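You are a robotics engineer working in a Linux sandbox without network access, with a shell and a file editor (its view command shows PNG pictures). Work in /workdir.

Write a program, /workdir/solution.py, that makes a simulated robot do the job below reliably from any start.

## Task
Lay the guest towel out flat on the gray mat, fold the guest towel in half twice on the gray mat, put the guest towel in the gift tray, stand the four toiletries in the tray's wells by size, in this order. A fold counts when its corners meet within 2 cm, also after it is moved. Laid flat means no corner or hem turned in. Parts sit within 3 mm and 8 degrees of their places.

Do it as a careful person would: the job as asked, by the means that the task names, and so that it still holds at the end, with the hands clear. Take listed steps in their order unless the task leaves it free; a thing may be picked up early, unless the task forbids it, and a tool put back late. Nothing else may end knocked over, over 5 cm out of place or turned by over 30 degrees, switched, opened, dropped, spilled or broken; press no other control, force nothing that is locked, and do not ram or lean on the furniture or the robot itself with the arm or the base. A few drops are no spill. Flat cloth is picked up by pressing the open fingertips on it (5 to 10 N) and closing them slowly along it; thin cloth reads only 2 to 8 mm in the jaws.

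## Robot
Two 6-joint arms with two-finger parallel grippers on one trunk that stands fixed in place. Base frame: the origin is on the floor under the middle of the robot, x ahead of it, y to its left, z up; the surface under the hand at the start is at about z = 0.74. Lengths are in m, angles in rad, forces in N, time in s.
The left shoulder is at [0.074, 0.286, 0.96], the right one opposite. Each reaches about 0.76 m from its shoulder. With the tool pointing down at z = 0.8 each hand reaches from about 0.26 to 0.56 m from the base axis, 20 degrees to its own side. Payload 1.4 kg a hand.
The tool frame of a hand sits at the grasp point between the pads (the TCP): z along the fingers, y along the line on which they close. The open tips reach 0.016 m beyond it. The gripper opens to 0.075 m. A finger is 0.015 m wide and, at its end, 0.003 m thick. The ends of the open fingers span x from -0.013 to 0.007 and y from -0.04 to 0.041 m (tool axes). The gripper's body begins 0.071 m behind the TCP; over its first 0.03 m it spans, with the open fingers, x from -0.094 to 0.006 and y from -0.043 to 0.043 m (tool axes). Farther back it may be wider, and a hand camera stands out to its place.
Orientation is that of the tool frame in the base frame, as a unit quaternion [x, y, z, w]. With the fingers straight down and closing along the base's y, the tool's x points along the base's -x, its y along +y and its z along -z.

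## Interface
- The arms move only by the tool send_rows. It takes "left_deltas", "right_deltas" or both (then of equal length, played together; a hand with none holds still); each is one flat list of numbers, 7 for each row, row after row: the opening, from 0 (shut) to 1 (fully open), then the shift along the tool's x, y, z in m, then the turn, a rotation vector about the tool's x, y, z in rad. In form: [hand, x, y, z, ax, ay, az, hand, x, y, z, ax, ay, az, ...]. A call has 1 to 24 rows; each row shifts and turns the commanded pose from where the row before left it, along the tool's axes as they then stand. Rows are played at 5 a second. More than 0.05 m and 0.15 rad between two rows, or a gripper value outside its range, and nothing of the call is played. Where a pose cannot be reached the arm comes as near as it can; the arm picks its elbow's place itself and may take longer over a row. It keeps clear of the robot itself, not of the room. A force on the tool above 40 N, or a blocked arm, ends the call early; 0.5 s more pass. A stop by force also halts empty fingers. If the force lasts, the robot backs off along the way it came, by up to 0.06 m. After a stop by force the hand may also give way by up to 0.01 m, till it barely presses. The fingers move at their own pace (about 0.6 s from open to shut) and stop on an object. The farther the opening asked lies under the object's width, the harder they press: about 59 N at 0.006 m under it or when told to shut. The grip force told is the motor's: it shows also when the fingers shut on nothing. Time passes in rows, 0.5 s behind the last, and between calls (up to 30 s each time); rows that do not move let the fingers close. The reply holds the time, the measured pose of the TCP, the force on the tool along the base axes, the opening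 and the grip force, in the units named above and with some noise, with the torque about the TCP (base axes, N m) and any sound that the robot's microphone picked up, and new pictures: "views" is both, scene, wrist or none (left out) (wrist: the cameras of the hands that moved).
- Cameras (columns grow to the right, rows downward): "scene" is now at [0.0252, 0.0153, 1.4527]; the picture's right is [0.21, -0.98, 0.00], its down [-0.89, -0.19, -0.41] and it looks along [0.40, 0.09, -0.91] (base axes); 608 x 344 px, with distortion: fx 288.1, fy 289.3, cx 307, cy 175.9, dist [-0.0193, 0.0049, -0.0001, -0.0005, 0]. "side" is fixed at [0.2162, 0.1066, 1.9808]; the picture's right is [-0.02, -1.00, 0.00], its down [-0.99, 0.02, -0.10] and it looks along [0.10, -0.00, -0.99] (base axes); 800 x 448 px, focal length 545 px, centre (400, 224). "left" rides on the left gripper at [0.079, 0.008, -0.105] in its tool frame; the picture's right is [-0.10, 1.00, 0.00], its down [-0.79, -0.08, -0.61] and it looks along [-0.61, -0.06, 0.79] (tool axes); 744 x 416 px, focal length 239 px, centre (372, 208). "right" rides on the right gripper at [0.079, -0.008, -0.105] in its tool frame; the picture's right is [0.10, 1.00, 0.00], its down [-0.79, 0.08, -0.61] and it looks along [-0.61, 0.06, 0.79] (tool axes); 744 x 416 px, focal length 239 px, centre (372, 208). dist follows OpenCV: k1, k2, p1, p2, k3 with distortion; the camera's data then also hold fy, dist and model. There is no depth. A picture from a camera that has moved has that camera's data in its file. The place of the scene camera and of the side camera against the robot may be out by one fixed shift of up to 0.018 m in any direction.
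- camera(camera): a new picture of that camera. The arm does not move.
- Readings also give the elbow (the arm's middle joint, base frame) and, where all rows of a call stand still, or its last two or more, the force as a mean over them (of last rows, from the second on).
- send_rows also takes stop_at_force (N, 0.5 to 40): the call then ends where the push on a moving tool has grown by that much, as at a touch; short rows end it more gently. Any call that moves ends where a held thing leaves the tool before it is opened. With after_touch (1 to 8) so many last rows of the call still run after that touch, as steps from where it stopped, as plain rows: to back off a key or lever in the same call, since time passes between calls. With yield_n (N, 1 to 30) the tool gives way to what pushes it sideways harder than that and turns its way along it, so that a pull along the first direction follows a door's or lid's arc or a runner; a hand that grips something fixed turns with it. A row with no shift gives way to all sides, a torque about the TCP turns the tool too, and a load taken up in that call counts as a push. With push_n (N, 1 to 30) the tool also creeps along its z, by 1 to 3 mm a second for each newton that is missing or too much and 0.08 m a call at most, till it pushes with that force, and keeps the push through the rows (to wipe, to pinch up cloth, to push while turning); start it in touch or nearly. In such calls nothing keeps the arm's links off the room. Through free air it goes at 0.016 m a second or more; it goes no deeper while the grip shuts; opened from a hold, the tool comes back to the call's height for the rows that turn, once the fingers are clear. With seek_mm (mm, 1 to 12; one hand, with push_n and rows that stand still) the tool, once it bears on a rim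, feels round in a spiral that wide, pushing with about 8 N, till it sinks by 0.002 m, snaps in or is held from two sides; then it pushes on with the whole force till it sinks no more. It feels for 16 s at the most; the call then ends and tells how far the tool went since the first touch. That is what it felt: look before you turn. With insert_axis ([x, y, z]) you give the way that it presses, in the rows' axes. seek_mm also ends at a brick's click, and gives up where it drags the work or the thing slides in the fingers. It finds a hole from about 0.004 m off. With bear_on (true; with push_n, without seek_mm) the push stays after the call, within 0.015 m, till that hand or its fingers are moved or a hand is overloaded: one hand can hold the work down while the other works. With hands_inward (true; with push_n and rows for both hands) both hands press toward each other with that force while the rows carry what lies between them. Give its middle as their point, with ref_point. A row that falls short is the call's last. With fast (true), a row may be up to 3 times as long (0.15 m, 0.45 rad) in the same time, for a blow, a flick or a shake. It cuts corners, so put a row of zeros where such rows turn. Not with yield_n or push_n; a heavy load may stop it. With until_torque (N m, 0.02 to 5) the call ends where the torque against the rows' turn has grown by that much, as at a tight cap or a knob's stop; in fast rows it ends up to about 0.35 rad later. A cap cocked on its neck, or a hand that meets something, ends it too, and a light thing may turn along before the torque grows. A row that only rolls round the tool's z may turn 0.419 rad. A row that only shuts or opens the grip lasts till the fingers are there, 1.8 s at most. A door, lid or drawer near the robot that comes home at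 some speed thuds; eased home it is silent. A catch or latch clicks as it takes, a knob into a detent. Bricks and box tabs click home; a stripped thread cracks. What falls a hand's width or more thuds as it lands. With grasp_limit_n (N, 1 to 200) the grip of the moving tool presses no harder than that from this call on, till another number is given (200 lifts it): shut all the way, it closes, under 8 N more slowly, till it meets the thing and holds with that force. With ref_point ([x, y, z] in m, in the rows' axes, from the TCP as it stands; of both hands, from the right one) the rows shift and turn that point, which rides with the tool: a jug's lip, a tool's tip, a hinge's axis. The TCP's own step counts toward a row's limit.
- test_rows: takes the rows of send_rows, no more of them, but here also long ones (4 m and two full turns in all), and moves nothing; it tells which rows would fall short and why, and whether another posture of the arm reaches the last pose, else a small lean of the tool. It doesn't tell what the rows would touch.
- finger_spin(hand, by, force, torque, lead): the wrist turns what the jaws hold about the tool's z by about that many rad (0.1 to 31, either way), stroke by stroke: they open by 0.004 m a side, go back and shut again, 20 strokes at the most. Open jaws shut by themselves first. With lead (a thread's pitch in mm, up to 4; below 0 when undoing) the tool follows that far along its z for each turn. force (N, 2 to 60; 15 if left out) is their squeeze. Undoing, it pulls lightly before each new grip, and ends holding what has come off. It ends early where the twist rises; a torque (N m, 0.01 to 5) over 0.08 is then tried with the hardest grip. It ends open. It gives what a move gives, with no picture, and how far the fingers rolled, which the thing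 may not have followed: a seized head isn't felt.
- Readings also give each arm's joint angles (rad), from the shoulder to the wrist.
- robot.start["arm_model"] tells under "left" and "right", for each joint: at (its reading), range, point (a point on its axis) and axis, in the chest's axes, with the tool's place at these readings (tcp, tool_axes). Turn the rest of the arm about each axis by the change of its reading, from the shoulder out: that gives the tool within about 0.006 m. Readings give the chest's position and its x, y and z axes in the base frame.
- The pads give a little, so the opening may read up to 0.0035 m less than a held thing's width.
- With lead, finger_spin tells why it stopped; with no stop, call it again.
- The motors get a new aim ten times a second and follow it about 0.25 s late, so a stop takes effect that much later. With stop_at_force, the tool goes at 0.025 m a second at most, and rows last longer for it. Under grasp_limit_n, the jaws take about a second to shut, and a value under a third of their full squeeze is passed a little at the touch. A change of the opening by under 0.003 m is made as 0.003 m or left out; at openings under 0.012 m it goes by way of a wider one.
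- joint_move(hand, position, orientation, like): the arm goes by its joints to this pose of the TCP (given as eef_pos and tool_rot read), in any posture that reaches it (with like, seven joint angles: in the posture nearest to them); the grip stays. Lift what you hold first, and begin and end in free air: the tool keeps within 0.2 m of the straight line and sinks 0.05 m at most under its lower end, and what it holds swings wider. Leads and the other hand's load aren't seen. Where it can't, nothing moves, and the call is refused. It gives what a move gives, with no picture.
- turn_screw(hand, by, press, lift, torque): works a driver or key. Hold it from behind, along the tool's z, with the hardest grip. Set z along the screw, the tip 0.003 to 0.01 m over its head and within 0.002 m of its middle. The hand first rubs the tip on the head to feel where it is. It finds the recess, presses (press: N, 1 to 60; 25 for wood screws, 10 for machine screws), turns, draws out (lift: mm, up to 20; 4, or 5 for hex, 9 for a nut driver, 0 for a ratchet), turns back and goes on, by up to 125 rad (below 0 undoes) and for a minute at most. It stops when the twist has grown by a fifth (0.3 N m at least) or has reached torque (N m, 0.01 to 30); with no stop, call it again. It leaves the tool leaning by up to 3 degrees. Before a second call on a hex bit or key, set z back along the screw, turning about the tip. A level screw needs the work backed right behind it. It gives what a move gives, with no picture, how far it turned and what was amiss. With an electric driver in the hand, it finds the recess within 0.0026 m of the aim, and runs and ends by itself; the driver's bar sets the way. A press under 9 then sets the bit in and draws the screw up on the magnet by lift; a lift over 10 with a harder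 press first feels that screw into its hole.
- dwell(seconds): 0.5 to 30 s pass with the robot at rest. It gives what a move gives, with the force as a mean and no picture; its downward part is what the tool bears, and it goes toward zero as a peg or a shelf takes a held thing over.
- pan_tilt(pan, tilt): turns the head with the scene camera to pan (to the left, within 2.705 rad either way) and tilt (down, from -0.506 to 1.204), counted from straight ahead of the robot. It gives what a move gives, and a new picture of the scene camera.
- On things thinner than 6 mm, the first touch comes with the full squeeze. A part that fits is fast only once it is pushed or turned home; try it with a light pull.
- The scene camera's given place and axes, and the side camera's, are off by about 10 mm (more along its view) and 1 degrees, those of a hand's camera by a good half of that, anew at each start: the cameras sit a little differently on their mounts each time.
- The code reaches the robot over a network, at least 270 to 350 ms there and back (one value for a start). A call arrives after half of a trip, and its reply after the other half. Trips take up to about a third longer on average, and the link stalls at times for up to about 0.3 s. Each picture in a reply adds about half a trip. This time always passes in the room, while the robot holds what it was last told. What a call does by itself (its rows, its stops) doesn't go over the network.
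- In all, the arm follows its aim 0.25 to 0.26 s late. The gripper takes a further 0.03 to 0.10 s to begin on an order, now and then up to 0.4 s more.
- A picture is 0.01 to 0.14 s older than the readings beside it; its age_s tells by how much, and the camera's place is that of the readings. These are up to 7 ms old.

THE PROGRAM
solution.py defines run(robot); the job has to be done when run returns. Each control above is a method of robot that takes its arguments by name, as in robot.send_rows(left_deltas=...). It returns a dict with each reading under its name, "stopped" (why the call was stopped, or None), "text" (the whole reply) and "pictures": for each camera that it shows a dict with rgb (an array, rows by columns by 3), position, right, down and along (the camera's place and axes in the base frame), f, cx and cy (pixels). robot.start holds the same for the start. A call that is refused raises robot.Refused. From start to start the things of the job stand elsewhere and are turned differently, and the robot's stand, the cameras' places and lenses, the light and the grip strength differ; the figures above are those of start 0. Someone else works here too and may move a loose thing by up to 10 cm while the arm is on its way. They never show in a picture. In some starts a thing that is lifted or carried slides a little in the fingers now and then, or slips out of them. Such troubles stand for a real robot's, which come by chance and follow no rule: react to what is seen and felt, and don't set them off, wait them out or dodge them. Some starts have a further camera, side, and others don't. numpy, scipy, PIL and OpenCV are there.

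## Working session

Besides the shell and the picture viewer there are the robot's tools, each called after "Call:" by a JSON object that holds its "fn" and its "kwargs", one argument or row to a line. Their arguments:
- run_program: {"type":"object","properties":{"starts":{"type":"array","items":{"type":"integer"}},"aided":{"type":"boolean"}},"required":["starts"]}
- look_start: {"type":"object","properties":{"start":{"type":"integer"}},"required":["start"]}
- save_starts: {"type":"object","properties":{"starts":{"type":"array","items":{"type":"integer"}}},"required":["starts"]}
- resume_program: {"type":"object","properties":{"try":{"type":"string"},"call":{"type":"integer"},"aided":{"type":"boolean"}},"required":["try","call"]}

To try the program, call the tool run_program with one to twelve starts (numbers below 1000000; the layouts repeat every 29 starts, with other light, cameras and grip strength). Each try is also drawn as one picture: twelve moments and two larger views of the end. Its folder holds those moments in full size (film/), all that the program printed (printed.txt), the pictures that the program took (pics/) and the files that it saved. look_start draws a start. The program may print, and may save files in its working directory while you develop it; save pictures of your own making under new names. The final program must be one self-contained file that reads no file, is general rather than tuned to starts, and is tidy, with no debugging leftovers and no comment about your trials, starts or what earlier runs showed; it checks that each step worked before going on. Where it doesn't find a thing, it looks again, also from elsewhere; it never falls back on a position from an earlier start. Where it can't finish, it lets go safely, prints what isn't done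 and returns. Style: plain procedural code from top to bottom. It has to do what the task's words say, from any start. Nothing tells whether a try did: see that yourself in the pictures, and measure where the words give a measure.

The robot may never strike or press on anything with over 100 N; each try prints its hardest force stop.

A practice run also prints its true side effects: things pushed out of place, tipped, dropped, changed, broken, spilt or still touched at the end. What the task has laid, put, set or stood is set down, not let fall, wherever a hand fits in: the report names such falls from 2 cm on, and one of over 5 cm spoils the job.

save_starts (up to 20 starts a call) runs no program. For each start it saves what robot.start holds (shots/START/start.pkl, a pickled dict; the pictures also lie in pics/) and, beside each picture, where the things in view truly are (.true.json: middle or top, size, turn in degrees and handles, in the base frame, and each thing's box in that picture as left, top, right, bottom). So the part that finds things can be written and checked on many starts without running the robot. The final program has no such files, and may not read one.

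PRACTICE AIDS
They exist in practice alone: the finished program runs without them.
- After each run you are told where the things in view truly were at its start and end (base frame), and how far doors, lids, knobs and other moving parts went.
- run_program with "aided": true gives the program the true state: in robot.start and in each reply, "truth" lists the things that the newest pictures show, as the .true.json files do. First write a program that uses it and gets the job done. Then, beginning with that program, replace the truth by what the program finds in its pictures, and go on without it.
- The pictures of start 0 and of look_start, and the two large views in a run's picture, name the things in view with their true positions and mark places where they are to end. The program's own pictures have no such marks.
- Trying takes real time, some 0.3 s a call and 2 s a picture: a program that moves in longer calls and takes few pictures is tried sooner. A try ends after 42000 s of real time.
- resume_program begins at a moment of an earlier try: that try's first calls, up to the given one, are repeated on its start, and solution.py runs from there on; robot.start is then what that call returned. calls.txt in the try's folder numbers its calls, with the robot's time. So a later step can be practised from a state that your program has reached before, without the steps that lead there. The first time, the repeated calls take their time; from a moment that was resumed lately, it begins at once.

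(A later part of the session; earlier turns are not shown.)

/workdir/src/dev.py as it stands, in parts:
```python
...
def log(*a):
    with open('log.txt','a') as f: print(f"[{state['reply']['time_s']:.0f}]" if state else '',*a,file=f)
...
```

View /workdir/runs/023_start129/film.png

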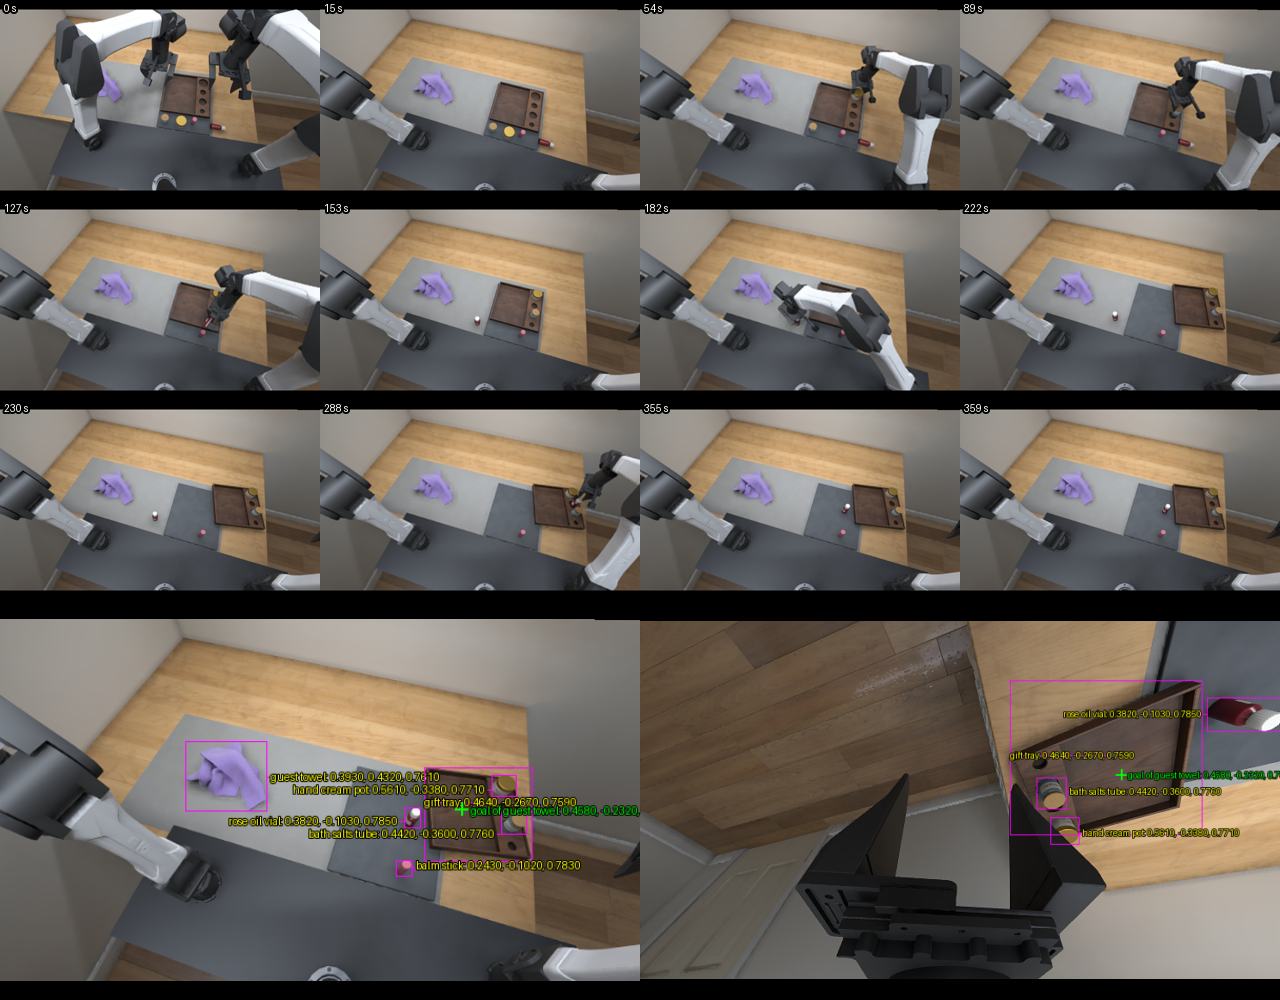

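```bash
cd /workdir; for n in 128 146 141; do echo == $n; grep -vE '^  #' runs/023_start$n/log.txt | grep -E 'plan|close|gripped|sunk|in well|DONE|AGAIN|END|pink' | cut -c1-170 | sed 's/np.float64//g'; done
```

```text
== 128
[14] plan pot ((1.4982863313407528), 'right', (-0.2), array([ 0.4948, -0.0691,  0.7565]))
[24] close pot 1.53 2 1.12 off [-1.2  5.7  0.7] tilt 0/0
[29] close pot 1.39 2 1.0 off [-0.   6.   1.8] tilt 0/0
[38] gripped 0.0496 38.6 [ 0.0006  0.0004 -0.0004]
[63] sunk [-0.001   0.0013  0.0069] [0.2, -2.6, 8.2] TRUE [0.3 1.6] z 0.761 tilt 9
[85] sunk [-0.0029  0.0035  0.0081] [-8.4, -4.6, 7.9] TRUE [-1.7  3.6] z 0.762 tilt 10
[99] sunk [ 0.0002 -0.0013 -0.0024] [-0.7, -1.7, 7.8] TRUE [ 2.3 -0.4] z 0.754 tilt 8
[103] in well pot [ 0.0005  0.0011 -0.0007] 1.3142580306487217 TRUE [1.3 2.6] z 0.755 tilt 0
[103] DONE pot
[103] plan tube ((0.945143368191367), 'right', (-0.2), array([ 0.3745, -0.0798,  0.7565]))
[106] close tube 0.51 2 0.81 off [0.1 6.2 5.9] tilt 0/0
[111] close tube 0.4 1 0.82 off [-2.9  4.8  5.4] tilt 0/0
[119] gripped 0.036 39.0 [ 0.0001 -0.0004 -0.0005]
[138] sunk [-0.0011 -0.0013  0.0127] [-1.6, -0.1, 6.5] TRUE [ 0.3 -5.8] z 0.767 tilt 13
[145] sunk [ 0.0001 -0.0029  0.0128] [-2.7, 0.8, 7.0] TRUE [ 2.3 -6.8] z 0.766 tilt 13
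[162] sunk [0.0003 0.0019 0.0104] [-5.9, -2.3, 8.4] TRUE [ 2.3 -2.8] z 0.764 tilt 13
[169] sunk [0.0012 0.0003 0.0108] [-4.4, -0.2, 8.0] TRUE [ 3.3 -2.8] z 0.765 tilt 14
[186] sunk [-0.0029 -0.0012  0.0123] [-2.4, -0.6, 8.0] TRUE [-2.3 -4.3] z 0.767 tilt 13
[203] sunk [-0.0013  0.0034  0.0072] [4.7, 4.2, 7.2] TRUE [-132.3  -21.3] z 0.75 tilt 2
[207] close tube 0.63 2 0.8 off [-2.2  2.3  7.2] tilt 0/0
[207] AGAIN tube
[212] plan tube ((0.2830142188783198), 'right', (0.1), array([ 0.3746, -0.0851,  0.7565]))
[216] close tube 0.79 2 0.75 off [-0.9  3.5  6.4] tilt 1/0
[220] close tube 0.78 2 0.76 off [-1.6  3.   6.4] tilt 1/0
[229] gripped 0.036 38.0 [-0.0001  0.0005 -0.0014]
[253] sunk [ 0.      0.0004 -0.0014] [-1.8, -0.5, 11.0] TRUE [0.7 1.7] z 0.755 tilt 1
[257] in well tube [0.0008 0.0001 0.0005] 0.639070909694833 TRUE [0.7 0.7] z 0.755 tilt 0
[257] DONE tube
[257] plan vial ((1.3393974272923406), 'right', (0.0), array([ 0.4317, -0.0755,  0.7565]))
[261] close vial 1.25 2 0.71 off [-1.6  5.7  4.1] tilt 0/0
[266] close vial 1.25 2 0.69 off [-2.4  5.7  4.6] tilt 0/0
[274] gripped 0.0281 35.1 [-0.0014  0.0007 -0.0003]
[292] sunk [-0.     -0.0003 -0.0012] [-4.4, -3.0, 9.6] TRUE [-0.7  1.6] z 0.755 tilt 1
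[296] in well vial [ 0.0007 -0.0001  0.0005] 0.673398446240796 TRUE [-0.7  0.6] z 0.755 tilt 0
[296] DONE vial
[296] plan balm ((0.3577041137480408), 'right', (0.1), array([ 0.3212, -0.0946,  0.7565]))
[301] close balm 1.32 2 1.09 off [-0.2  3.7  1.8] tilt 0/0
[305] close balm 1.23 2 1.11 off [-1.   5.1  2.3] tilt 0/0
[314] gripped 0.0206 38.7 [0.002  0.0018 0.0006]
[326] sunk [-0.0006  0.0002 -0.0011] [-1.6, -0.7, 9.3] TRUE [-0.9  1.2] z 0.755 tilt 1
[330] in well balm [0.0013 0.0007 0.0005] 0.8995989280355352 TRUE [0.1 2.2] z 0.755 tilt 0
[330] DONE balm
[334] END timeout
== 146
[14] plan pot ((0.8569956855327288), 'right', (0.2), array([ 0.4788, -0.0766,  0.7565]))
[23] close pot 1.07 2 0.91 off [ 5.2 -8.7 -3.5] tilt 23/23
[23] plan pot ((1.0872781941056828), 'right', (0.1), array([ 0.4788, -0.0766,  0.7565]))
[28] close pot 0.93 2 0.87 off [-3.3 -1.4  1.2] tilt 24/23
[28] plan pot ((0.8177828633470224), 'right', (0.2), array([ 0.4788, -0.0766,  0.7565]))
[33] close pot 1.11 2 0.91 off [-3.4 -1.6 -1.5] tilt 24/23
[38] close pot 0.96 2 0.93 off [-3.6 -0.9 -0.7] tilt 24/23
[46] gripped 0.0547 35.6 [ 0.0003 -0.0068 -0.0013]
[56] close pot 0.91 1 0.5 off [ -3.3 -37.4   0.7] tilt 91/90
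[56] AGAIN pot
[61] plan pot ((1.1169893821018122), 'right', 0.9, array([ 0.4 , -0.21,  0.75]))
[65] close pot 0.89 2 0.68 off [-5.4  0.4  1.5] tilt 96/90
[69] close pot 0.96 2 0.72 off [-4.9 -1.1  2. ] tilt 96/90
[79] gripped 0.0496 35.2 [0.0017 0.0011 0.0011]
[102] sunk [0.0015 0.0056 0.0017] [-9.2, -1.7, 14.8] TRUE [ -78.8 -131.8] z 0.75 tilt 0
[105] close pot 0.92 2 0.67 off [-4.9  0.6  3.2] tilt 0/0
[105] AGAIN pot
[110] plan pot ((0.6564572439452174), 'right', (0.2), array([ 0.4788, -0.0766,  0.7565]))
[114] close pot 1.22 2 0.87 off [-3.7 -1.6 -1.8] tilt 1/0
[118] close pot 1.05 2 0.83 off [-3.2 -1.9 -3. ] tilt 1/0
[128] gripped 0.0496 35.2 [-0.0005  0.0004 -0.0003]
[150] sunk [-0.0002 -0.0003 -0.0005] [-6.9, -2.8, 9.0] TRUE [0.2 0.2] z 0.755 tilt 3
[153] in well pot [ 0.004   0.0025 -0.0034] 0.6913184217347178 TRUE [1.2 1.2] z 0.755 tilt 0
[153] DONE pot
[153] plan tube ((0.43003776252311177), 'right', (0.0), array([ 0.3579, -0.0731,  0.7565]))
[157] close tube 0.89 2 0.78 off [-5.3 -0.1  5.5] tilt 1/0
[161] close tube 0.9 2 0.8 off [-5.3 -0.7  6. ] tilt 1/0
[170] gripped 0.0361 35.6 [ 0.0007  0.0013 -0.0018]
[187] sunk [ 0.0003  0.0008 -0.0004] [3.1, 1.5, 8.0] TRUE [1.1 1.2] z 0.755 tilt 1
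[191] in well tube [0.0009 0.0001 0.0017] 0.7354282129851224 TRUE [0.1 1.2] z 0.755 tilt 0
[191] DONE tube
[191] plan vial ((0.7251723546061783), 'right', (0.2), array([ 0.4166, -0.0741,  0.7565]))
[195] close vial 1.45 2 0.76 off [-3.7 -2.3  5.5] tilt 0/0
[199] close vial 1.39 2 0.8 off [-4.1 -3.5  6. ] tilt 1/0
[208] gripped 0.0281 35.6 [-0.0008 -0.0014  0.0011]
[226] sunk [ 0.0014 -0.0002 -0.0043] [-0.9, -0.5, 11.4] TRUE [1.1 1.2] z 0.755 tilt 0
[230] in well vial [-0.0007 -0.0021  0.0032] 0.5495654292377643 TRUE [1.1 0.2] z 0.755 tilt 0
[230] DONE vial
[230] plan balm ((0.36980089203465816), 'right', (0.1), array([ 0.3042, -0.0742,  0.7565]))
[233] close balm 1.32 2 1.14 off [-3.6  1.2  3.7] tilt 0/0
[237] close balm 1.24 2 1.13 off [-4.   1.5  4.4] tilt 0/0
[246] gripped 0.0204 35.8 [-0.0021  0.0004 -0.0011]
[262] sunk [-0.0001  0.0002 -0.0013] [-1.0, -0.6, 10.0] TRUE [-0.   1.2] z 0.755 tilt 1
[266] in well balm [0.0019 0.0001 0.0014] 0.8782509318248157 TRUE [1.  1.2] z 0.755 tilt 0
[266] DONE balm
[283] END [] ['TRUE [1.2 1.2] z 0.755 tilt 0', 'TRUE [0.1 1.2] z 0.755 tilt 0', 'TRUE [1.1 0.2] z 0.755 tilt 0', 'TRUE [1.  1.2] z 0.755 tilt 0']
== 141
[14] plan pot ((0.4550549271613333), 'right', (0.1), array([ 0.41  , -0.083 ,  0.7565]))
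[23] close pot 1.33 2 0.9 off [-0.3 -0.5  1.2] tilt 0/0
[27] close pot 1.24 2 0.85 off [-2.2  0.2  1.7] tilt 0/0
[38] gripped 0.0497 40.1 [0.0016 0.0009 0.0003]
[60] sunk [-0.0017 -0.0005 -0.0002] [1.5, 1.5, 9.3] TRUE [-1.4  0.6] z 0.755 tilt 1
[63] in well pot [ 0.0003  0.0008 -0.0015] 0.7533538572720557 TRUE [-1.4  0.6] z 0.755 tilt 0
[63] DONE pot
[63] plan tube ((0.3342683291423251), 'left', (0.1), array([0.3594, 0.0264, 0.7565]))
[71] close tube 1.01 2 0.79 off [ 1.1 -4.5  4.3] tilt 1/0
[76] close tube 0.9 2 0.82 off [ 0.6 -4.9  2.6] tilt 1/0
[87] gripped 0.0357 39.8 [ 0.001   0.001  -0.0015]
[104] sunk [ 0.      0.0004 -0.0011] [4.0, -3.9, 9.4] TRUE [ 0.2 -0.1] z 0.755 tilt 2
[108] in well tube [-0.001   0.0007  0.0009] 0.6187865247615104 TRUE [0.2 0.9] z 0.755 tilt 0
[108] DONE tube
[108] plan vial ((2.346559442777544), 'right', 1.0, array([ 0.34, -0.15,  0.75]))
[116] close vial 1.18 2 0.77 off [-7.5 -3.8  4. ] tilt 83/90
[121] close vial 1.24 2 0.81 off [-7.6 -3.2  4.4] tilt 77/90
[131] gripped 0.0281 39.7 [-0.      0.0005 -0.0018]
[148] sunk [0.0001 0.0004 0.008 ] [-3.1, -0.4, 3.6] TRUE [ -41.3 -122.5] z 0.751 tilt 6
[151] close vial 1.46 2 0.85 off [-3.3 -4.2  4.6] tilt 2/0
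[151] AGAIN vial
[171] plan vial ((0.5664140118754982), 'right', (0.2), array([ 0.3849, -0.0268,  0.7565]))
[174] close vial 1.41 2 0.77 off [-2.8 -5.8  1.7] tilt 0/0
[179] close vial 1.43 2 0.74 off [-3.8 -4.8  1.5] tilt 0/0
[190] gripped 0.028 40.2 [ 0.0001  0.0022 -0.0004]
[207] sunk [-0.0011 -0.0004 -0.0035] [2.4, 3.3, 11.1] TRUE [-0.3 -0.5] z 0.755 tilt 1
[210] in well vial [-0.0008  0.0004 -0.001 ] 0.5043400729496179 TRUE [-0.3  0.5] z 0.755 tilt 0
[210] DONE vial
[210] plan balm ((2.028536805914472), 'right', 1.1, array([ 0.28, -0.15,  0.75]))
[215] pink [0.6793 0.5042] [ 0.0015 -0.9997 -0.0232]
[215] close balm 1.0 2 0.94 off [-2.8 -3.9  5.6] tilt 91/90
[215] plan balm ((1.3593804954493158), 'right', 1.0, array([ 0.28, -0.15,  0.75]))
[221] pink [0.693  0.4916] [-0.0106 -0.9998  0.0159]
[221] close balm 1.01 2 0.89 off [-6.9 -5.5  4.9] tilt 89/90
[225] pink [0.4874 0.668 ] [-0.003  -0.9998 -0.019 ]
[225] close balm 1.01 2 0.98 off [-6.9 -3.1  5.1] tilt 91/90
[234] gripped 0.0204 40.2 [ 0.0008 -0.0007 -0.0011]
[243] pink [0.6702 0.5219] [ 0.625  -0.7732  0.1075]
[243] close balm 0.94 2 0.96 off [-7.5 -5.4  2.8] tilt 84/90
[243] AGAIN balm
[260] plan balm ((1.38369115763948), 'right', 1.0, array([ 0.3 , -0.13,  0.75]))
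[263] pink [0.5122 0.6896] [ 0.6179 -0.7821  0.0802]
[263] close balm 0.96 2 0.95 off [-8.4 -4.   3.5] tilt 85/90
[267] pink [0.5097 0.6666] [ 0.6153 -0.7872  0.0412]
[267] close balm 0.99 2 0.96 off [-8.  -4.4  3.7] tilt 88/90
[276] gripped 0.0204 39.5 [ 0.0002  0.0005 -0.0002]
[297] sunk [-0.0057  0.0066  0.0034] [-3.5, -4.4, 11.4] TRUE [ -40. -203.] z 0.75 tilt 3
[301] close balm 1.01 2 0.86 off [-1.3 -3.2  4. ] tilt 0/0
[301] AGAIN balm
[319] plan balm ((0.8356104553520471), 'right', (0.2), array([0.3358, 0.0773, 0.7565]))
[322] close balm 1.29 2 1.11 off [-0.1 -3.4  0.6] tilt 0/0
[326] close balm 1.17 2 1.06 off [-0.6 -4.   1.3] tilt 0/0
[335] gripped 0.0203 39.2 [-0.0009 -0.0005 -0.002 ]
[352] sunk [-0.0016 -0.0006 -0.0019] [-3.5, -3.8, 7.8] TRUE [-1.  0.] z 0.755 tilt 2
[355] in well balm [ 0.0006  0.0023 -0.0024] 0.6787768891931766 TRUE [0. 1.] z 0.755 tilt 0
[355] DONE balm
[372] END [] ['TRUE [-1.4  0.6] z 0.755 tilt 0', 'TRUE [0.2 0.9] z 0.755 tilt 0', 'TRUE [-0.3  0.5] z 0.755 tilt 0', 'TRUE [0. 1.] z 0.755 tilt 0']
```

```bash
cd /workdir; cat src/j_things.py; for n in runs/023_start*; do echo -n "$n: "; grep -E '\] held' $n/log.txt | awk '{print $3}' | uniq | tr '\n' ' '; python3 - <<EOF
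import re
prev=None;out=[]
for l in open("$n/log.txt"):
    if '] gripped' in l: prev=None
    m=re.match(r'\[(\d+)\] held (\w+) \[([^\]]*)\] \[([^\]]*)\]',l)
    if m:
        f=[float(x) for x in m.group(3).split()];a=[float(x) for x in m.group(4).split()]
        if prev and (abs(f[2]-prev[0][2])>.006 or abs(a[0]-prev[1][0])>.08): out.append((m.group(1),m.group(2),round(f[2]-prev[0][2],3),round(a[0]-prev[1][0],2)))
        prev=f,a
print(out)
EOF
done
```

```text
# ---------------------------------------------------------------- seeing the toiletries

# the body's radius and length; the cap's radius and lower end; the whole height; how deep the fingertips reach down;
# how high the foot's rounded edge shows
TOILETRIES = {"pot": (0.0253, 0.035, 0.0255, 0.035, 0.046, 0.022, 0.001),
              "tube": (0.0185, 0.049, 0.0175, 0.0515, 0.058, 0.028, 0.0),
              "vial": (0.0142, 0.043, 0.0108, 0.0525, 0.07, 0.04, 0.002),
              "balm": (0.0108, 0.044, 0.011, 0.045, 0.065, 0.03, 0.001)}


def own_colour(view, name):
    """How much each pixel looks like this toiletry's telling colour: gold, teal, dark red or pink."""
    red, yellow = view["red"], view["yellow"]
    if name == "pot":
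        return ramp(yellow - red, 0.2, 0.42)
    if name == "tube":
        return ramp(-red, 0.06, 0.18)
    reddish = ramp(red - yellow, 0.18, 0.42) * ramp(red + 0.5 * yellow, 0.08, 0.24)
    return reddish * ramp(red, 0.75, 0.55) if name == "balm" else reddish


def upright(axis):
    """Axes whose z is this axis."""
    return Rotation.align_vectors([axis], [UP])[0].as_matrix()


def thing_outline(name, eye):
    """Points and tangents of the edges that a toiletry shows to an eye, all in its own frame."""
    radius, shoulder, cap, neck, height, _, heel = TOILETRIES[name]
    parts, points, tangents = ((radius, heel, shoulder), (cap, neck, height)), [], []
    for r, z in ((radius, heel), (cap, neck), (cap, height)):
        out = ray(np.arange(0, 2 * np.pi, 0.002 / r))
        points.append(at(out * r, z))
        tangents.append(at(left_of(out), 0.0))
    for r, low, high in parts:
        heights = np.arange(low + 0.001, high, 0.002)
        for side in ray(heading(eye) + np.array([1, -1]) * np.arccos(min(r / length(eye[:2]), 1))):
            points.append(at(np.tile(side * r, (len(heights), 1)), heights))
            tangents.append(np.tile(UP, (len(heights), 1)))
    points, tangents = np.vstack(points), np.vstack(tangents)
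    sight = points[:, None] + unit(eye - points)[:, None] * np.arange(1, 40)[:, None] * 0.0015
    hidden = sum((length(sight[..., :2]) < r - 0.0003) & (sight[..., 2] > low) & (sight[..., 2] < high) for r, low, high in parts)
    return points[~hidden.any(1)], tangents[~hidden.any(1)]


def grain(layers, faint):
    """The edges in layers of a picture as two maps: the cosine and the sine of twice their direction."""
    dx, dy = (np.dstack([cv2.Sobel(layer, cv2.CV_32F, *order) / 8 for layer in layers]) for order in ((1, 0), (0, 1)))
    strength = length(np.dstack([dx, dy])) + 1e-6
    ridge = (strength / cv2.dilate(strength, np.ones((5, 5), np.uint8))) ** 2
    return np.dstack([(dy ** 2 - dx ** 2).sum(2), -2 * (dx * dy).sum(2)]) * (ridge / strength / np.hypot(strength, faint))[..., None]


def fit_thing(view, name, foot, axes, spread):
    """A toiletry's foot and axes as a picture tells, and how well its outline then lies on edges.

    The spread is that of its middle along its own axes, and of its tilts about the first two."""
    edges = grain([view["light"], 2 * view["red"], 2 * view["yellow"]], 0.04)
    edges += 0.6 * grain([cv2.GaussianBlur(own_colour(view, name), (0, 0), 0.8)], 0.15)
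    half, chance = UP * TOILETRIES[name][4] / 2, np.random.default_rng(0)
    mean, shape = np.zeros(5), np.diag(spread) * 1.3
    for count, blur in zip([5000, 2000] + [400] * 8, np.geomspace(2.0, 0.6, 10)):
        tried = mean + chance.normal(size=(count, 5)) @ shape.T * (np.arange(count) > 0)[:, None]
        turned = axes @ Rotation.from_rotvec(tried[:, 2:] @ np.eye(3, k=-1)).as_matrix()
        feet = foot + (tried[:, :3] + half) @ axes.T - turned @ half
        points, tangents = thing_outline(name, (view["p"] - feet[0]) @ turned[0])
        pixels = project(view, feet[:, None] + points @ turned.transpose(0, 2, 1))
        run = project(view, feet[0] + (points + tangents * 1e-3) @ turned[0].T) - pixels[0]
        twice = ray(2 * np.arctan2(run[:, 1], run[:, 0])) * length(run)[:, None] / length(run).sum()
        soft = cv2.GaussianBlur(edges, (0, 0), blur) * np.hypot(blur, 1)
        agrees = sum(sample(soft[..., k], pixels) @ twice[:, k] for k in range(2))
        best = tried[np.argsort(0.012 * ((tried / spread) ** 2).sum(1) - agrees)[:30]]
        mean, shape = best[:5].mean(0), np.linalg.cholesky(1.3 * np.cov(best.T) + 0.05 * shape @ shape.T)
    return feet[0], turned[0], agrees[0]


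def ground(xy):
    """The height of what a toiletry would rest on at this place."""
    return max([MAT_TOP] + [top for name, (pose, half, _, top) in state["solids"].items()
                            if name not in TOILETRIES and box_distance(in_frame(xy, pose), half) < 0])


def thing_pixels(view, name, foot, axes):
    """The pixels that show a toiletry's body, and those that show its cap."""
    radius, _, top_radius, neck, height = TOILETRIES[name][:5]
    ring = ray(np.arange(16) * np.pi / 8)
    body, cap = (covered(view, foot + np.vstack([at(ring * r, a), at(ring * r, b)]) @ axes.T)
                 for r, a, b in ((radius, 0.0, neck), (top_radius, neck, height)))
    return (body & ~cap, cap) if (view["p"] - foot) @ axes[:, 2] > neck else (body, cap & ~body)


def find_thing(view, name, middle, size):
    """The foot and axes of a toiletry that stands or lies around a place, or None."""
    radius, height = TOILETRIES[name][::4]
    own = (own_colour(view, name) * ~view["hidden"]).astype(np.float32)
    grid = plan_grid(0.004, middle - size, middle + size)
    blobs = ndimage.gaussian_filter(sample(own, project(view, at(grid, RIM))), 2)
    peaks = (blobs == ndimage.maximum_filter(blobs, 11)) & (blobs > 0.05)
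    best = 0.4, None
    for spot in grid[peaks][np.argsort(-blobs[peaks])[:3]]:
        pixel = project(view, at(spot, RIM))
        reach = int(0.06 * view["f"][0] / max((at(spot, RIM) - view["p"]) @ view["R"][:, 2], 0.08))

        def patch(image, times):
            return cv2.getRectSubPix(image.astype(np.float32), (2 * times * reach + 1,) * 2, tuple(np.round(pixel)))
        layers = [patch(image, 2) for image in (own, own, view["light"])]
        for axis in (UP, *at(ray(np.arange(24) * np.pi / 12), 0.0)):
            axes, level = upright(axis), ground(spot) + (height / 2 if axis[2] else radius)
            centre = on_level(view, np.round(pixel), level)
            body, cap = (patch(part, 1) > 0.5 for part in thing_pixels(view, name, centre - axis * height / 2, axes))
            coloured = {"pot": cap, "balm": body | cap}.get(name, body)
            contrast = (share(cap) - share(body)) * min(cap.sum(), body.sum(), 1)
            inside, around, shade = (cv2.filter2D(layer, -1, weights.astype(np.float32))[reach:-reach, reach:-reach]
                                     for layer, weights in zip(layers, (coloured, grown(body | cap, reach // 3), contrast)))
            fits = inside / (0.3 * coloured.sum() + 0.7 * around + 1)
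            score = fits * (1 + 0.4 * np.clip(shade, -1, 1)) * (1 + 0.15 * axis[2])
            if score.max() > best[0]:
                shift = np.array(np.unravel_index(score.argmax(), score.shape))[::-1] - reach
                best = score.max(), (on_level(view, np.round(pixel) + shift, level) - axis * height / 2, axes)
    state['score']=best[0]
    return best[1]


def note_thing(name, foot, axes):
    """Keep a toiletry's pose, and the room that it takes."""
    radius, height = TOILETRIES[name][::4]
    axis = axes[:, 2]
    middle, flat = foot + axis * height / 2, length(axis[:2])
    state["things"][name] = foot, axes
    state["solids"][name] = (np.append(middle[:2], heading(axis)), np.array([height / 2 * flat, 0.0]), radius,
                             middle[2] + height / 2 * abs(axis[2]) + radius * flat)


def without_things(view, names):
    """The picture with these toiletries blanked out."""
    parts = [part for name in names for part in thing_pixels(view, name, *state["things"][name])]
    return {**view, "hidden": view["hidden"] | grown(np.any(parts, 0), 2)} if parts else view
runs/023_start102: pot tube vial balm []
runs/023_start112: pot tube vial balm []
runs/023_start115: pot tube vial balm []
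runs/023_start120: pot tube vial balm []
runs/023_start128: pot tube vial balm [('52', 'pot', 0.0, 0.14), ('126', 'tube', 0.0, 0.19), ('189', 'tube', 0.001, -0.18)]
runs/023_start129: pot tube vial [('192', 'vial', 0.006, -0.16), ('260', 'vial', 0.028, 0.04)]
runs/023_start137: pot tube vial balm []
runs/023_start141: pot tube vial balm []
runs/023_start146: pot tube vial balm []
runs/023_start39: pot tube vial balm []
runs/023_start76: pot tube vial balm []
runs/023_start78: pot tube vial balm []
```

```bash
cd /workdir; grep -vE '^  #' runs/023_start128/log.txt | grep -E '\] (held|gripped|sunk)' | sed -n '1,32p' | cut -c1-170; cat src/c_see.py
```

```text
[38] gripped 0.0496 38.6 [ 0.0006  0.0004 -0.0004]
[38] held pot [-0.0049  0.0002  0.0374] [ 0.2095  0.0011 -0.9778] 0.94 0.99 off [-1.1  5.1  3.6] tilt 0/0
[44] held pot [-0.0047  0.0011  0.038 ] [ 0.204   0.0018 -0.979 ] 0.9 1.01 off [-0.1  4.6 -3.9] tilt 0/0
[48] held pot [-0.0047  0.0012  0.038 ] [ 0.2058  0.0016 -0.9786] 0.9 1.01 off [-0.4  3.  -3.8] tilt 0/1
[52] held pot [-0.0112  0.0016  0.038 ] [ 0.3494 -0.0017 -0.937 ] 0.88 1.0 off [ 1.5 -0.6 -4.5] tilt 8/1
[55] held pot [-0.0114  0.0016  0.0379] [ 0.3489 -0.0036 -0.9372] 1.05 1.05 off [ 1.1 -0.1 -5.5] tilt 2/7
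[59] held pot [-0.0111  0.0018  0.0373] [ 0.3476 -0.0049 -0.9376] 1.05 1.05 off [ 1.4 -0.2 -4.8] tilt 1/8
[63] sunk [-0.001   0.0013  0.0069] [0.2, -2.6, 8.2] TRUE [0.3 1.6] z 0.761 tilt 9
[66] held pot [-0.0111  0.0017  0.0371] [ 0.3486 -0.0067 -0.9373] 1.07 1.07 off [-0.7  3.1 -3.6] tilt 0/9
[69] held pot [-0.0108  0.0017  0.037 ] [ 0.3488 -0.0083 -0.9371] 1.07 1.08 off [ 1.   0.1 -3.9] tilt 1/9
[73] held pot [-0.011   0.0019  0.0371] [ 0.3486 -0.0091 -0.9372] 1.05 1.05 off [ 0.8 -0.1 -4.9] tilt 0/9
[76] held pot [-0.0112  0.0016  0.037 ] [ 0.3491 -0.0105 -0.937 ] 1.08 1.08 off [ 0.9  0.2 -4. ] tilt 0/9
[80] held pot [-0.0108  0.002   0.0371] [ 0.3484 -0.0107 -0.9373] 1.05 1.05 off [ 1.   0.4 -4.9] tilt 0/9
[85] sunk [-0.0029  0.0035  0.0081] [-8.4, -4.6, 7.9] TRUE [-1.7  3.6] z 0.762 tilt 10
[87] held pot [-0.0111  0.0021  0.037 ] [ 0.3478 -0.012  -0.9375] 1.06 1.06 off [-0.   2.5 -5. ] tilt 0/9
[91] held pot [-0.0112  0.0019  0.0372] [ 0.3478 -0.0133 -0.9375] 1.06 1.06 off [ 0.5  0.6 -4.2] tilt 0/9
[94] held pot [-0.0112  0.0021  0.0373] [ 0.3481 -0.0145 -0.9374] 1.05 1.05 off [ 0.3  0.6 -3.6] tilt 0/9
[99] sunk [ 0.0002 -0.0013 -0.0024] [-0.7, -1.7, 7.8] TRUE [ 2.3 -0.4] z 0.754 tilt 8
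[119] gripped 0.036 39.0 [ 0.0001 -0.0004 -0.0005]
[119] held tube [-0.0072 -0.0002  0.0442] [ 0.2157 -0.0018 -0.9765] 0.78 0.9 off [-3.   4.2  5.9] tilt 1/0
[126] held tube [-0.0183  0.0001  0.0443] [ 0.4025 -0.0016 -0.9154] 0.73 0.86 off [-0.9  6.   2.1] tilt 12/1
[130] held tube [-0.0182  0.0004  0.0441] [ 0.4048 -0.002  -0.9144] 0.88 0.84 off [-1.9  5.5  1.5] tilt 4/9
[133] held tube [-0.0181  0.0003  0.0441] [ 0.4031 -0.0031 -0.9152] 0.88 0.87 off [-2.1  4.7  1.5] tilt 1/12
[138] sunk [-0.0011 -0.0013  0.0127] [-1.6, -0.1, 6.5] TRUE [ 0.3 -5.8] z 0.767 tilt 13
[140] held tube [-0.0183  0.0004  0.044 ] [ 0.4031 -0.0034 -0.9152] 0.88 0.88 off [-2.7  5.1  1.7] tilt 0/13
[145] sunk [ 0.0001 -0.0029  0.0128] [-2.7, 0.8, 7.0] TRUE [ 2.3 -6.8] z 0.766 tilt 13
[147] held tube [-0.018   0.0003  0.0444] [ 0.4031 -0.0044 -0.9151] 0.87 0.87 off [-2.6  5.2  1.3] tilt 0/13
[151] held tube [-0.0182  0.0004  0.0441] [ 0.404  -0.0048 -0.9147] 0.88 0.87 off [-1.9  5.2  1.5] tilt 0/12
[154] held tube [-0.0182  0.0006  0.0441] [ 0.4034 -0.0049 -0.915 ] 0.88 0.87 off [-2.9  4.9  1.5] tilt 0/13
[158] held tube [-0.0184  0.0003  0.0443] [ 0.4038 -0.0064 -0.9148] 0.88 0.88 off [-2.2  4.9  1.2] tilt 0/12
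[162] sunk [0.0003 0.0019 0.0104] [-5.9, -2.3, 8.4] TRUE [ 2.3 -2.8] z 0.764 tilt 13
[164] held tube [-0.0184  0.0005  0.0443] [ 0.404  -0.0062 -0.9148] 0.87 0.87 off [-2.9  4.9  1.3] tilt 0/13

# ---------------------------------------------------------------- cameras

LIGHT, WARM, TRAY = range(3)
FINGER = np.array([[0.007, 0, 0.016], [-0.007, 0, 0.016], [0.007, 0.003, 0.016], [-0.007, 0.003, 0.016],
                   [0.003, 0.009, -0.007], [0.014, 0, -0.066], [0.01, 0.024, -0.066],
                   [-0.06, 0, -0.058], [-0.05, 0.024, -0.066]])
NEAR_TIP = np.array([0.007, 0.0, 0.015])


def picture(name, reply=None):
    """A picture with its camera's data, as the robot tells them."""
    reply = reply or state["reply"]
    shown = reply["pictures"][name]
    view = dict(name=name, rgb=shown["rgb"], dist=shown.get("dist"),
                f=np.array([shown["f"], shown.get("fy", shown["f"])]), c=np.array([shown["cx"], shown["cy"]]) - 0.5)
    p, R = np.array(shown["position"], float), np.column_stack([shown["right"], shown["down"], shown["along"]])
    if name in HANDS:
        tool_p, tool_R = view["reading"] = reading(name, reply)
        view.update(lines=joint_lines(name, tool_p, tool_R), jaw=reply[name + "_grip_width"])
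        p, R = tool_R.T @ (p - tool_p), tool_R.T @ R
    view["told"] = p, R
    return placed(view)


def placed(view, error=None):
    """The picture with its camera put where it really is."""
    name, (p, R) = view["name"], view["told"]
    if name not in HANDS:
        error = state["head"] if error is None else error
        return {**view, "p": p + error[3:], "R": turn(error[:3]) @ R}
    error = state["error"][name] if error is None else error
    tool_p, tool_R = true_pose(name, *view["reading"], error, view["lines"])
    askew = turn(error[10:])
    p = NEAR_TIP + askew @ (p + state["mount"][name] - NEAR_TIP)
    return {**view, "p": tool_p + tool_R @ p, "R": tool_R @ askew @ R, "tool": (tool_p, tool_R)}


def nudged(view, change):
    """The picture with its camera, and its hand, turned about the camera and shifted."""
    askew = turn(change[:3])
    moved = {**view, "p": view["p"] + change[3:], "R": askew @ view["R"]}
    if "tool" in view:
        moved["tool"] = moved["p"] + askew @ (view["tool"][0] - view["p"]), askew @ view["tool"][1]
    return moved


def look(name):
    """A new picture, with its colours worked out."""
    state["reply"] = {**state["reply"], **state["robot"].camera(camera=name)}
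    return seen(name)


def seen(name, reply=None):
    return with_colours(picture(name, reply))


def distort(view, xy):
    if view["dist"] is None:
        return xy
    k1, k2, p1, p2, k3 = view["dist"]
    x, y = xy[..., 0], xy[..., 1]
    r = np.minimum(x * x + y * y, 4.0)
    gain = 1 + r * (k1 + r * (k2 + r * k3))
    return np.stack([x * gain + 2 * p1 * x * y + p2 * (r + 2 * x * x),
                     y * gain + 2 * p2 * x * y + p1 * (r + 2 * y * y)], -1)


def project(view, points):
    local = (np.asarray(points) - view["p"]) @ view["R"]
    return distort(view, local[..., :2] / np.maximum(local[..., 2:], 1e-3)) * view["f"] + view["c"]


def rays(view, pixels):
    shown = (np.asarray(pixels, float) - view["c"]) / view["f"]
    xy = shown
    for _ in range(4):
        xy = xy + shown - distort(view, xy)
    return np.concatenate([xy, np.ones_like(xy[..., :1])], -1) @ view["R"].T


def on_level(view, pixels, z):
    d = rays(view, pixels)
    return view["p"] + d * (z - view["p"][2]) / np.minimum(d[..., 2:], -1e-3)


def sample(image, pixels, outside=0.0):
    """The image's values at these pixels (any leading shape)."""
    return ndimage.map_coordinates(image, [pixels[..., 1], pixels[..., 0]], output=np.float32, order=1, cval=outside)


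def covered(view, points):
    """The pixels that the hull of these points covers."""
    mask = np.zeros(view["rgb"].shape[:2], np.uint8)
    pixels = np.round(np.clip(project(view, points), -5000, 5000)).astype(np.int32)
    cv2.fillConvexPoly(mask, cv2.convexHull(pixels.reshape(-1, 2)), 1)
    return mask > 0


def grown(mask, pixels):
    disc = cv2.getStructuringElement(cv2.MORPH_ELLIPSE, (2 * abs(pixels) + 1,) * 2)
    return (cv2.dilate if pixels > 0 else cv2.erode)(mask.astype(np.uint8), disc) > 0


def finger_points(jaw, side):
    return (FINGER + [0, jaw / 2, 0]) * [1, side, 1]


def ramp(value, low, high):
    return np.clip((value - low) / (high - low), 0, 1)


def with_colours(view):
    """Add lightness, red and yellow tint (zero on the mat), and what the camera's own hand hides."""
    level = np.log(cv2.GaussianBlur(view["rgb"].astype(np.float32), (0, 0), 0.7) + 6)
    light, red, yellow = level.mean(2), level[..., 0] - level[..., 1], level[..., 1] - level[..., 2]
    gray = (np.hypot(red, yellow) < 0.17) & (light >= np.median(light))
    guess = (np.median(red[gray]), np.median(yellow[gray])) if gray.any() else (0.0, 0.0)
    cast = state["cast"].get(view["name"], guess)
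    red, yellow = red - cast[0], yellow - cast[1]
    hidden = np.zeros(light.shape, bool)
    if view["name"] in HANDS:
        p, R = view["tool"]
        body = np.array([[0.006, y, z] for y in (-0.05, 0.05) for z in (-0.058, -0.11)])
        for part in (finger_points(view["jaw"], 1), finger_points(view["jaw"], -1), body):
            hidden |= covered(view, p + part @ R.T)
        hidden = grown(hidden, 4)
    brown = ramp(red, 0.06, 0.16) * ramp(1.1 * red - yellow, -0.02, 0.06) * ramp(yellow, -0.02, 0.04)
    maps = [light, 1.5 * np.clip(yellow, 0, 0.6), cv2.GaussianBlur(brown, (0, 0), 0.7)]
    return {**view, "light": light, "red": red, "yellow": yellow, "cast": cast, "hidden": hidden, "maps": maps}


def fingertip_pixels(rgb):
    value = cv2.GaussianBlur(rgb.astype(np.float32), (0, 0), 0.7).max(2)
    tips = []
    for x0, x1 in ((255, 365), (380, 490)):
        part = value[130:260, x0:x1]
        dark, light = np.percentile(part, [8, 80])
        labels, _ = ndimage.label(part < dark + min(0.45 * (light - dark), 35))
        foot = labels[-1][labels[-1] > 0]
        if not len(foot):
            return None
        ys, xs = np.nonzero(labels == np.bincount(foot).argmax())
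        if ys.min() < 4:
            return None
        x = xs[ys <= ys.min() + 2].mean()
        line = ys.min() + np.linspace(-4, 4, 81)
        column = ndimage.map_coordinates(part, [line, np.full(81, x)], order=1)
        tips.append((x + x0, line[np.argmax(column < (column[0] + column[-1]) / 2)] + 130))
    return np.array(tips)


def mount_error(view):
    """How far a hand camera sits off its told place, as the open fingertips show it, or None."""
    pixels = fingertip_pixels(view["rgb"])
    if pixels is None:
        return None
    p, R = view["told"]
    d = rays({**view, "R": R}, pixels)
    span = np.array([0.0, view["jaw"] + 0.0032, 0.0])
    depth = np.linalg.lstsq(np.column_stack([-d[0], d[1]]), span, rcond=None)[0]
    error = NEAR_TIP - p - depth @ d / 2
    return error if length(depth[1] * d[1] - depth[0] * d[0] - span) < 0.002 and length(error) < 0.035 else None


# ---------------------------------------------------------------- fitting outlines

def edge(points, tangents, falling, channel, shown=True):
    """Points of an outline; the picture's channel falls across it toward `falling`."""
    rows = np.zeros((len(points), 11))
    rows[:, :3], rows[:, 3:6], rows[:, 6:9], rows[:, 9], rows[:, 10] = points, tangents, falling, channel, shown
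    return rows


def straight_edge(a, b, falling, channel, shown=True, count=24):
    return edge(a + np.outer(np.linspace(0.03, 0.97, count), b - a), unit(b - a), falling, channel, shown)


def find_edges(view, rows, window):
    """Look across an outline for the picture's edges: pixels, normals, offsets, trust and whether in view."""
    pixels = project(view, rows[:, :3])
    normals = unit(left_of(project(view, rows[:, :3] + 1e-3 * rows[:, 3:6]) - pixels))
    normals *= np.sign(((project(view, rows[:, :3] + 1e-3 * rows[:, 6:9]) - pixels) * normals).sum(1))[:, None]
    along = np.arange(-window - 3, window + 3.1, 0.5)
    track = pixels[:, None] + normals[:, None] * along[:, None]
    blocked = sample(view["hidden"], track, 1.0) > 0
    profile = np.zeros(blocked.shape, np.float32)
    for channel in np.unique(rows[:, 9]).astype(int):
        profile[rows[:, 9] == channel] = sample(view["maps"][channel], track[rows[:, 9] == channel])
    blur = 1.5 + window / 8
    fall = -2.5 * blur * ndimage.gaussian_filter1d(profile, blur, axis=1, order=1)
    fall[ndimage.maximum_filter1d(blocked, int(5 * blur), axis=1)] = 0
    score = np.minimum(fall, 0.5 + 0.1 * fall) * np.exp(-0.7 * (along / window) ** 2)
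    score[(fall < np.roll(fall, 1, 1)) | (fall < np.roll(fall, -1, 1))] = -1
    best = np.argmax(score[:, 4:-4], 1) + 4
    before, peak, after = (fall[np.arange(len(rows)), best + k] for k in (-1, 0, 1))
    offsets = along[best] + np.clip(0.25 * (before - after) / np.minimum(before - 2 * peak + after, -1e-6), -1, 1)
    in_view = rows[:, 10] * ~blocked[:, len(along) // 2] * ((rows[:, :3] - view["p"]) @ view["R"][:, 2] > 0.03)
    return pixels, normals, offsets, ramp(peak, 0.08, 0.3) * in_view, in_view


def fit_outlines(sights, x, spread, windows, centre=None):
    """Fit parameters to pictures. A sight is (outline, indices it depends on); outline(x) gives (view, edge rows).

    Returns the parameters, and for each sight how many points are in view and how many lie on an edge."""
    x = np.array(x, float)
    centre = x.copy() if centre is None else centre
    for window in windows:
        slopes, offsets, trust, counts = [], [], [], []
        for outline, used in sights:
            view, rows = outline(x)
            pixels, normals, offset, weight, in_view = find_edges(view, rows, window)
            slope = np.zeros((len(rows), len(x)))
            for k in used:
                near_view, near_rows = outline(x + 1e-5 * (np.arange(len(x)) == k))
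                slope[:, k] = ((project(near_view, near_rows[:, :3]) - pixels) * normals).sum(1) / 1e-5
            slopes.append(slope * (weight > 0)[:, None])
            offsets.append(offset)
            trust.append(weight)
            counts.append((in_view.sum(), (weight * (np.abs(offset) < 1.5)).sum()))
        J, offset, weight = np.vstack(slopes), np.concatenate(offsets), np.concatenate(trust)
        prior = np.diag((max(window / 2, 1.5) / np.asarray(spread)) ** 2)
        change = np.zeros(len(x))
        for scale in (1.0, 0.6, 0.4, 0.3):
            w = weight / (1 + ((offset - J @ change) / (scale * window)) ** 2) ** 2
            change = np.linalg.solve(J.T @ (J * w[:, None]) + prior, J.T @ (w * offset) - prior @ (x - centre))
        x += change
    return x, np.array(counts)
```

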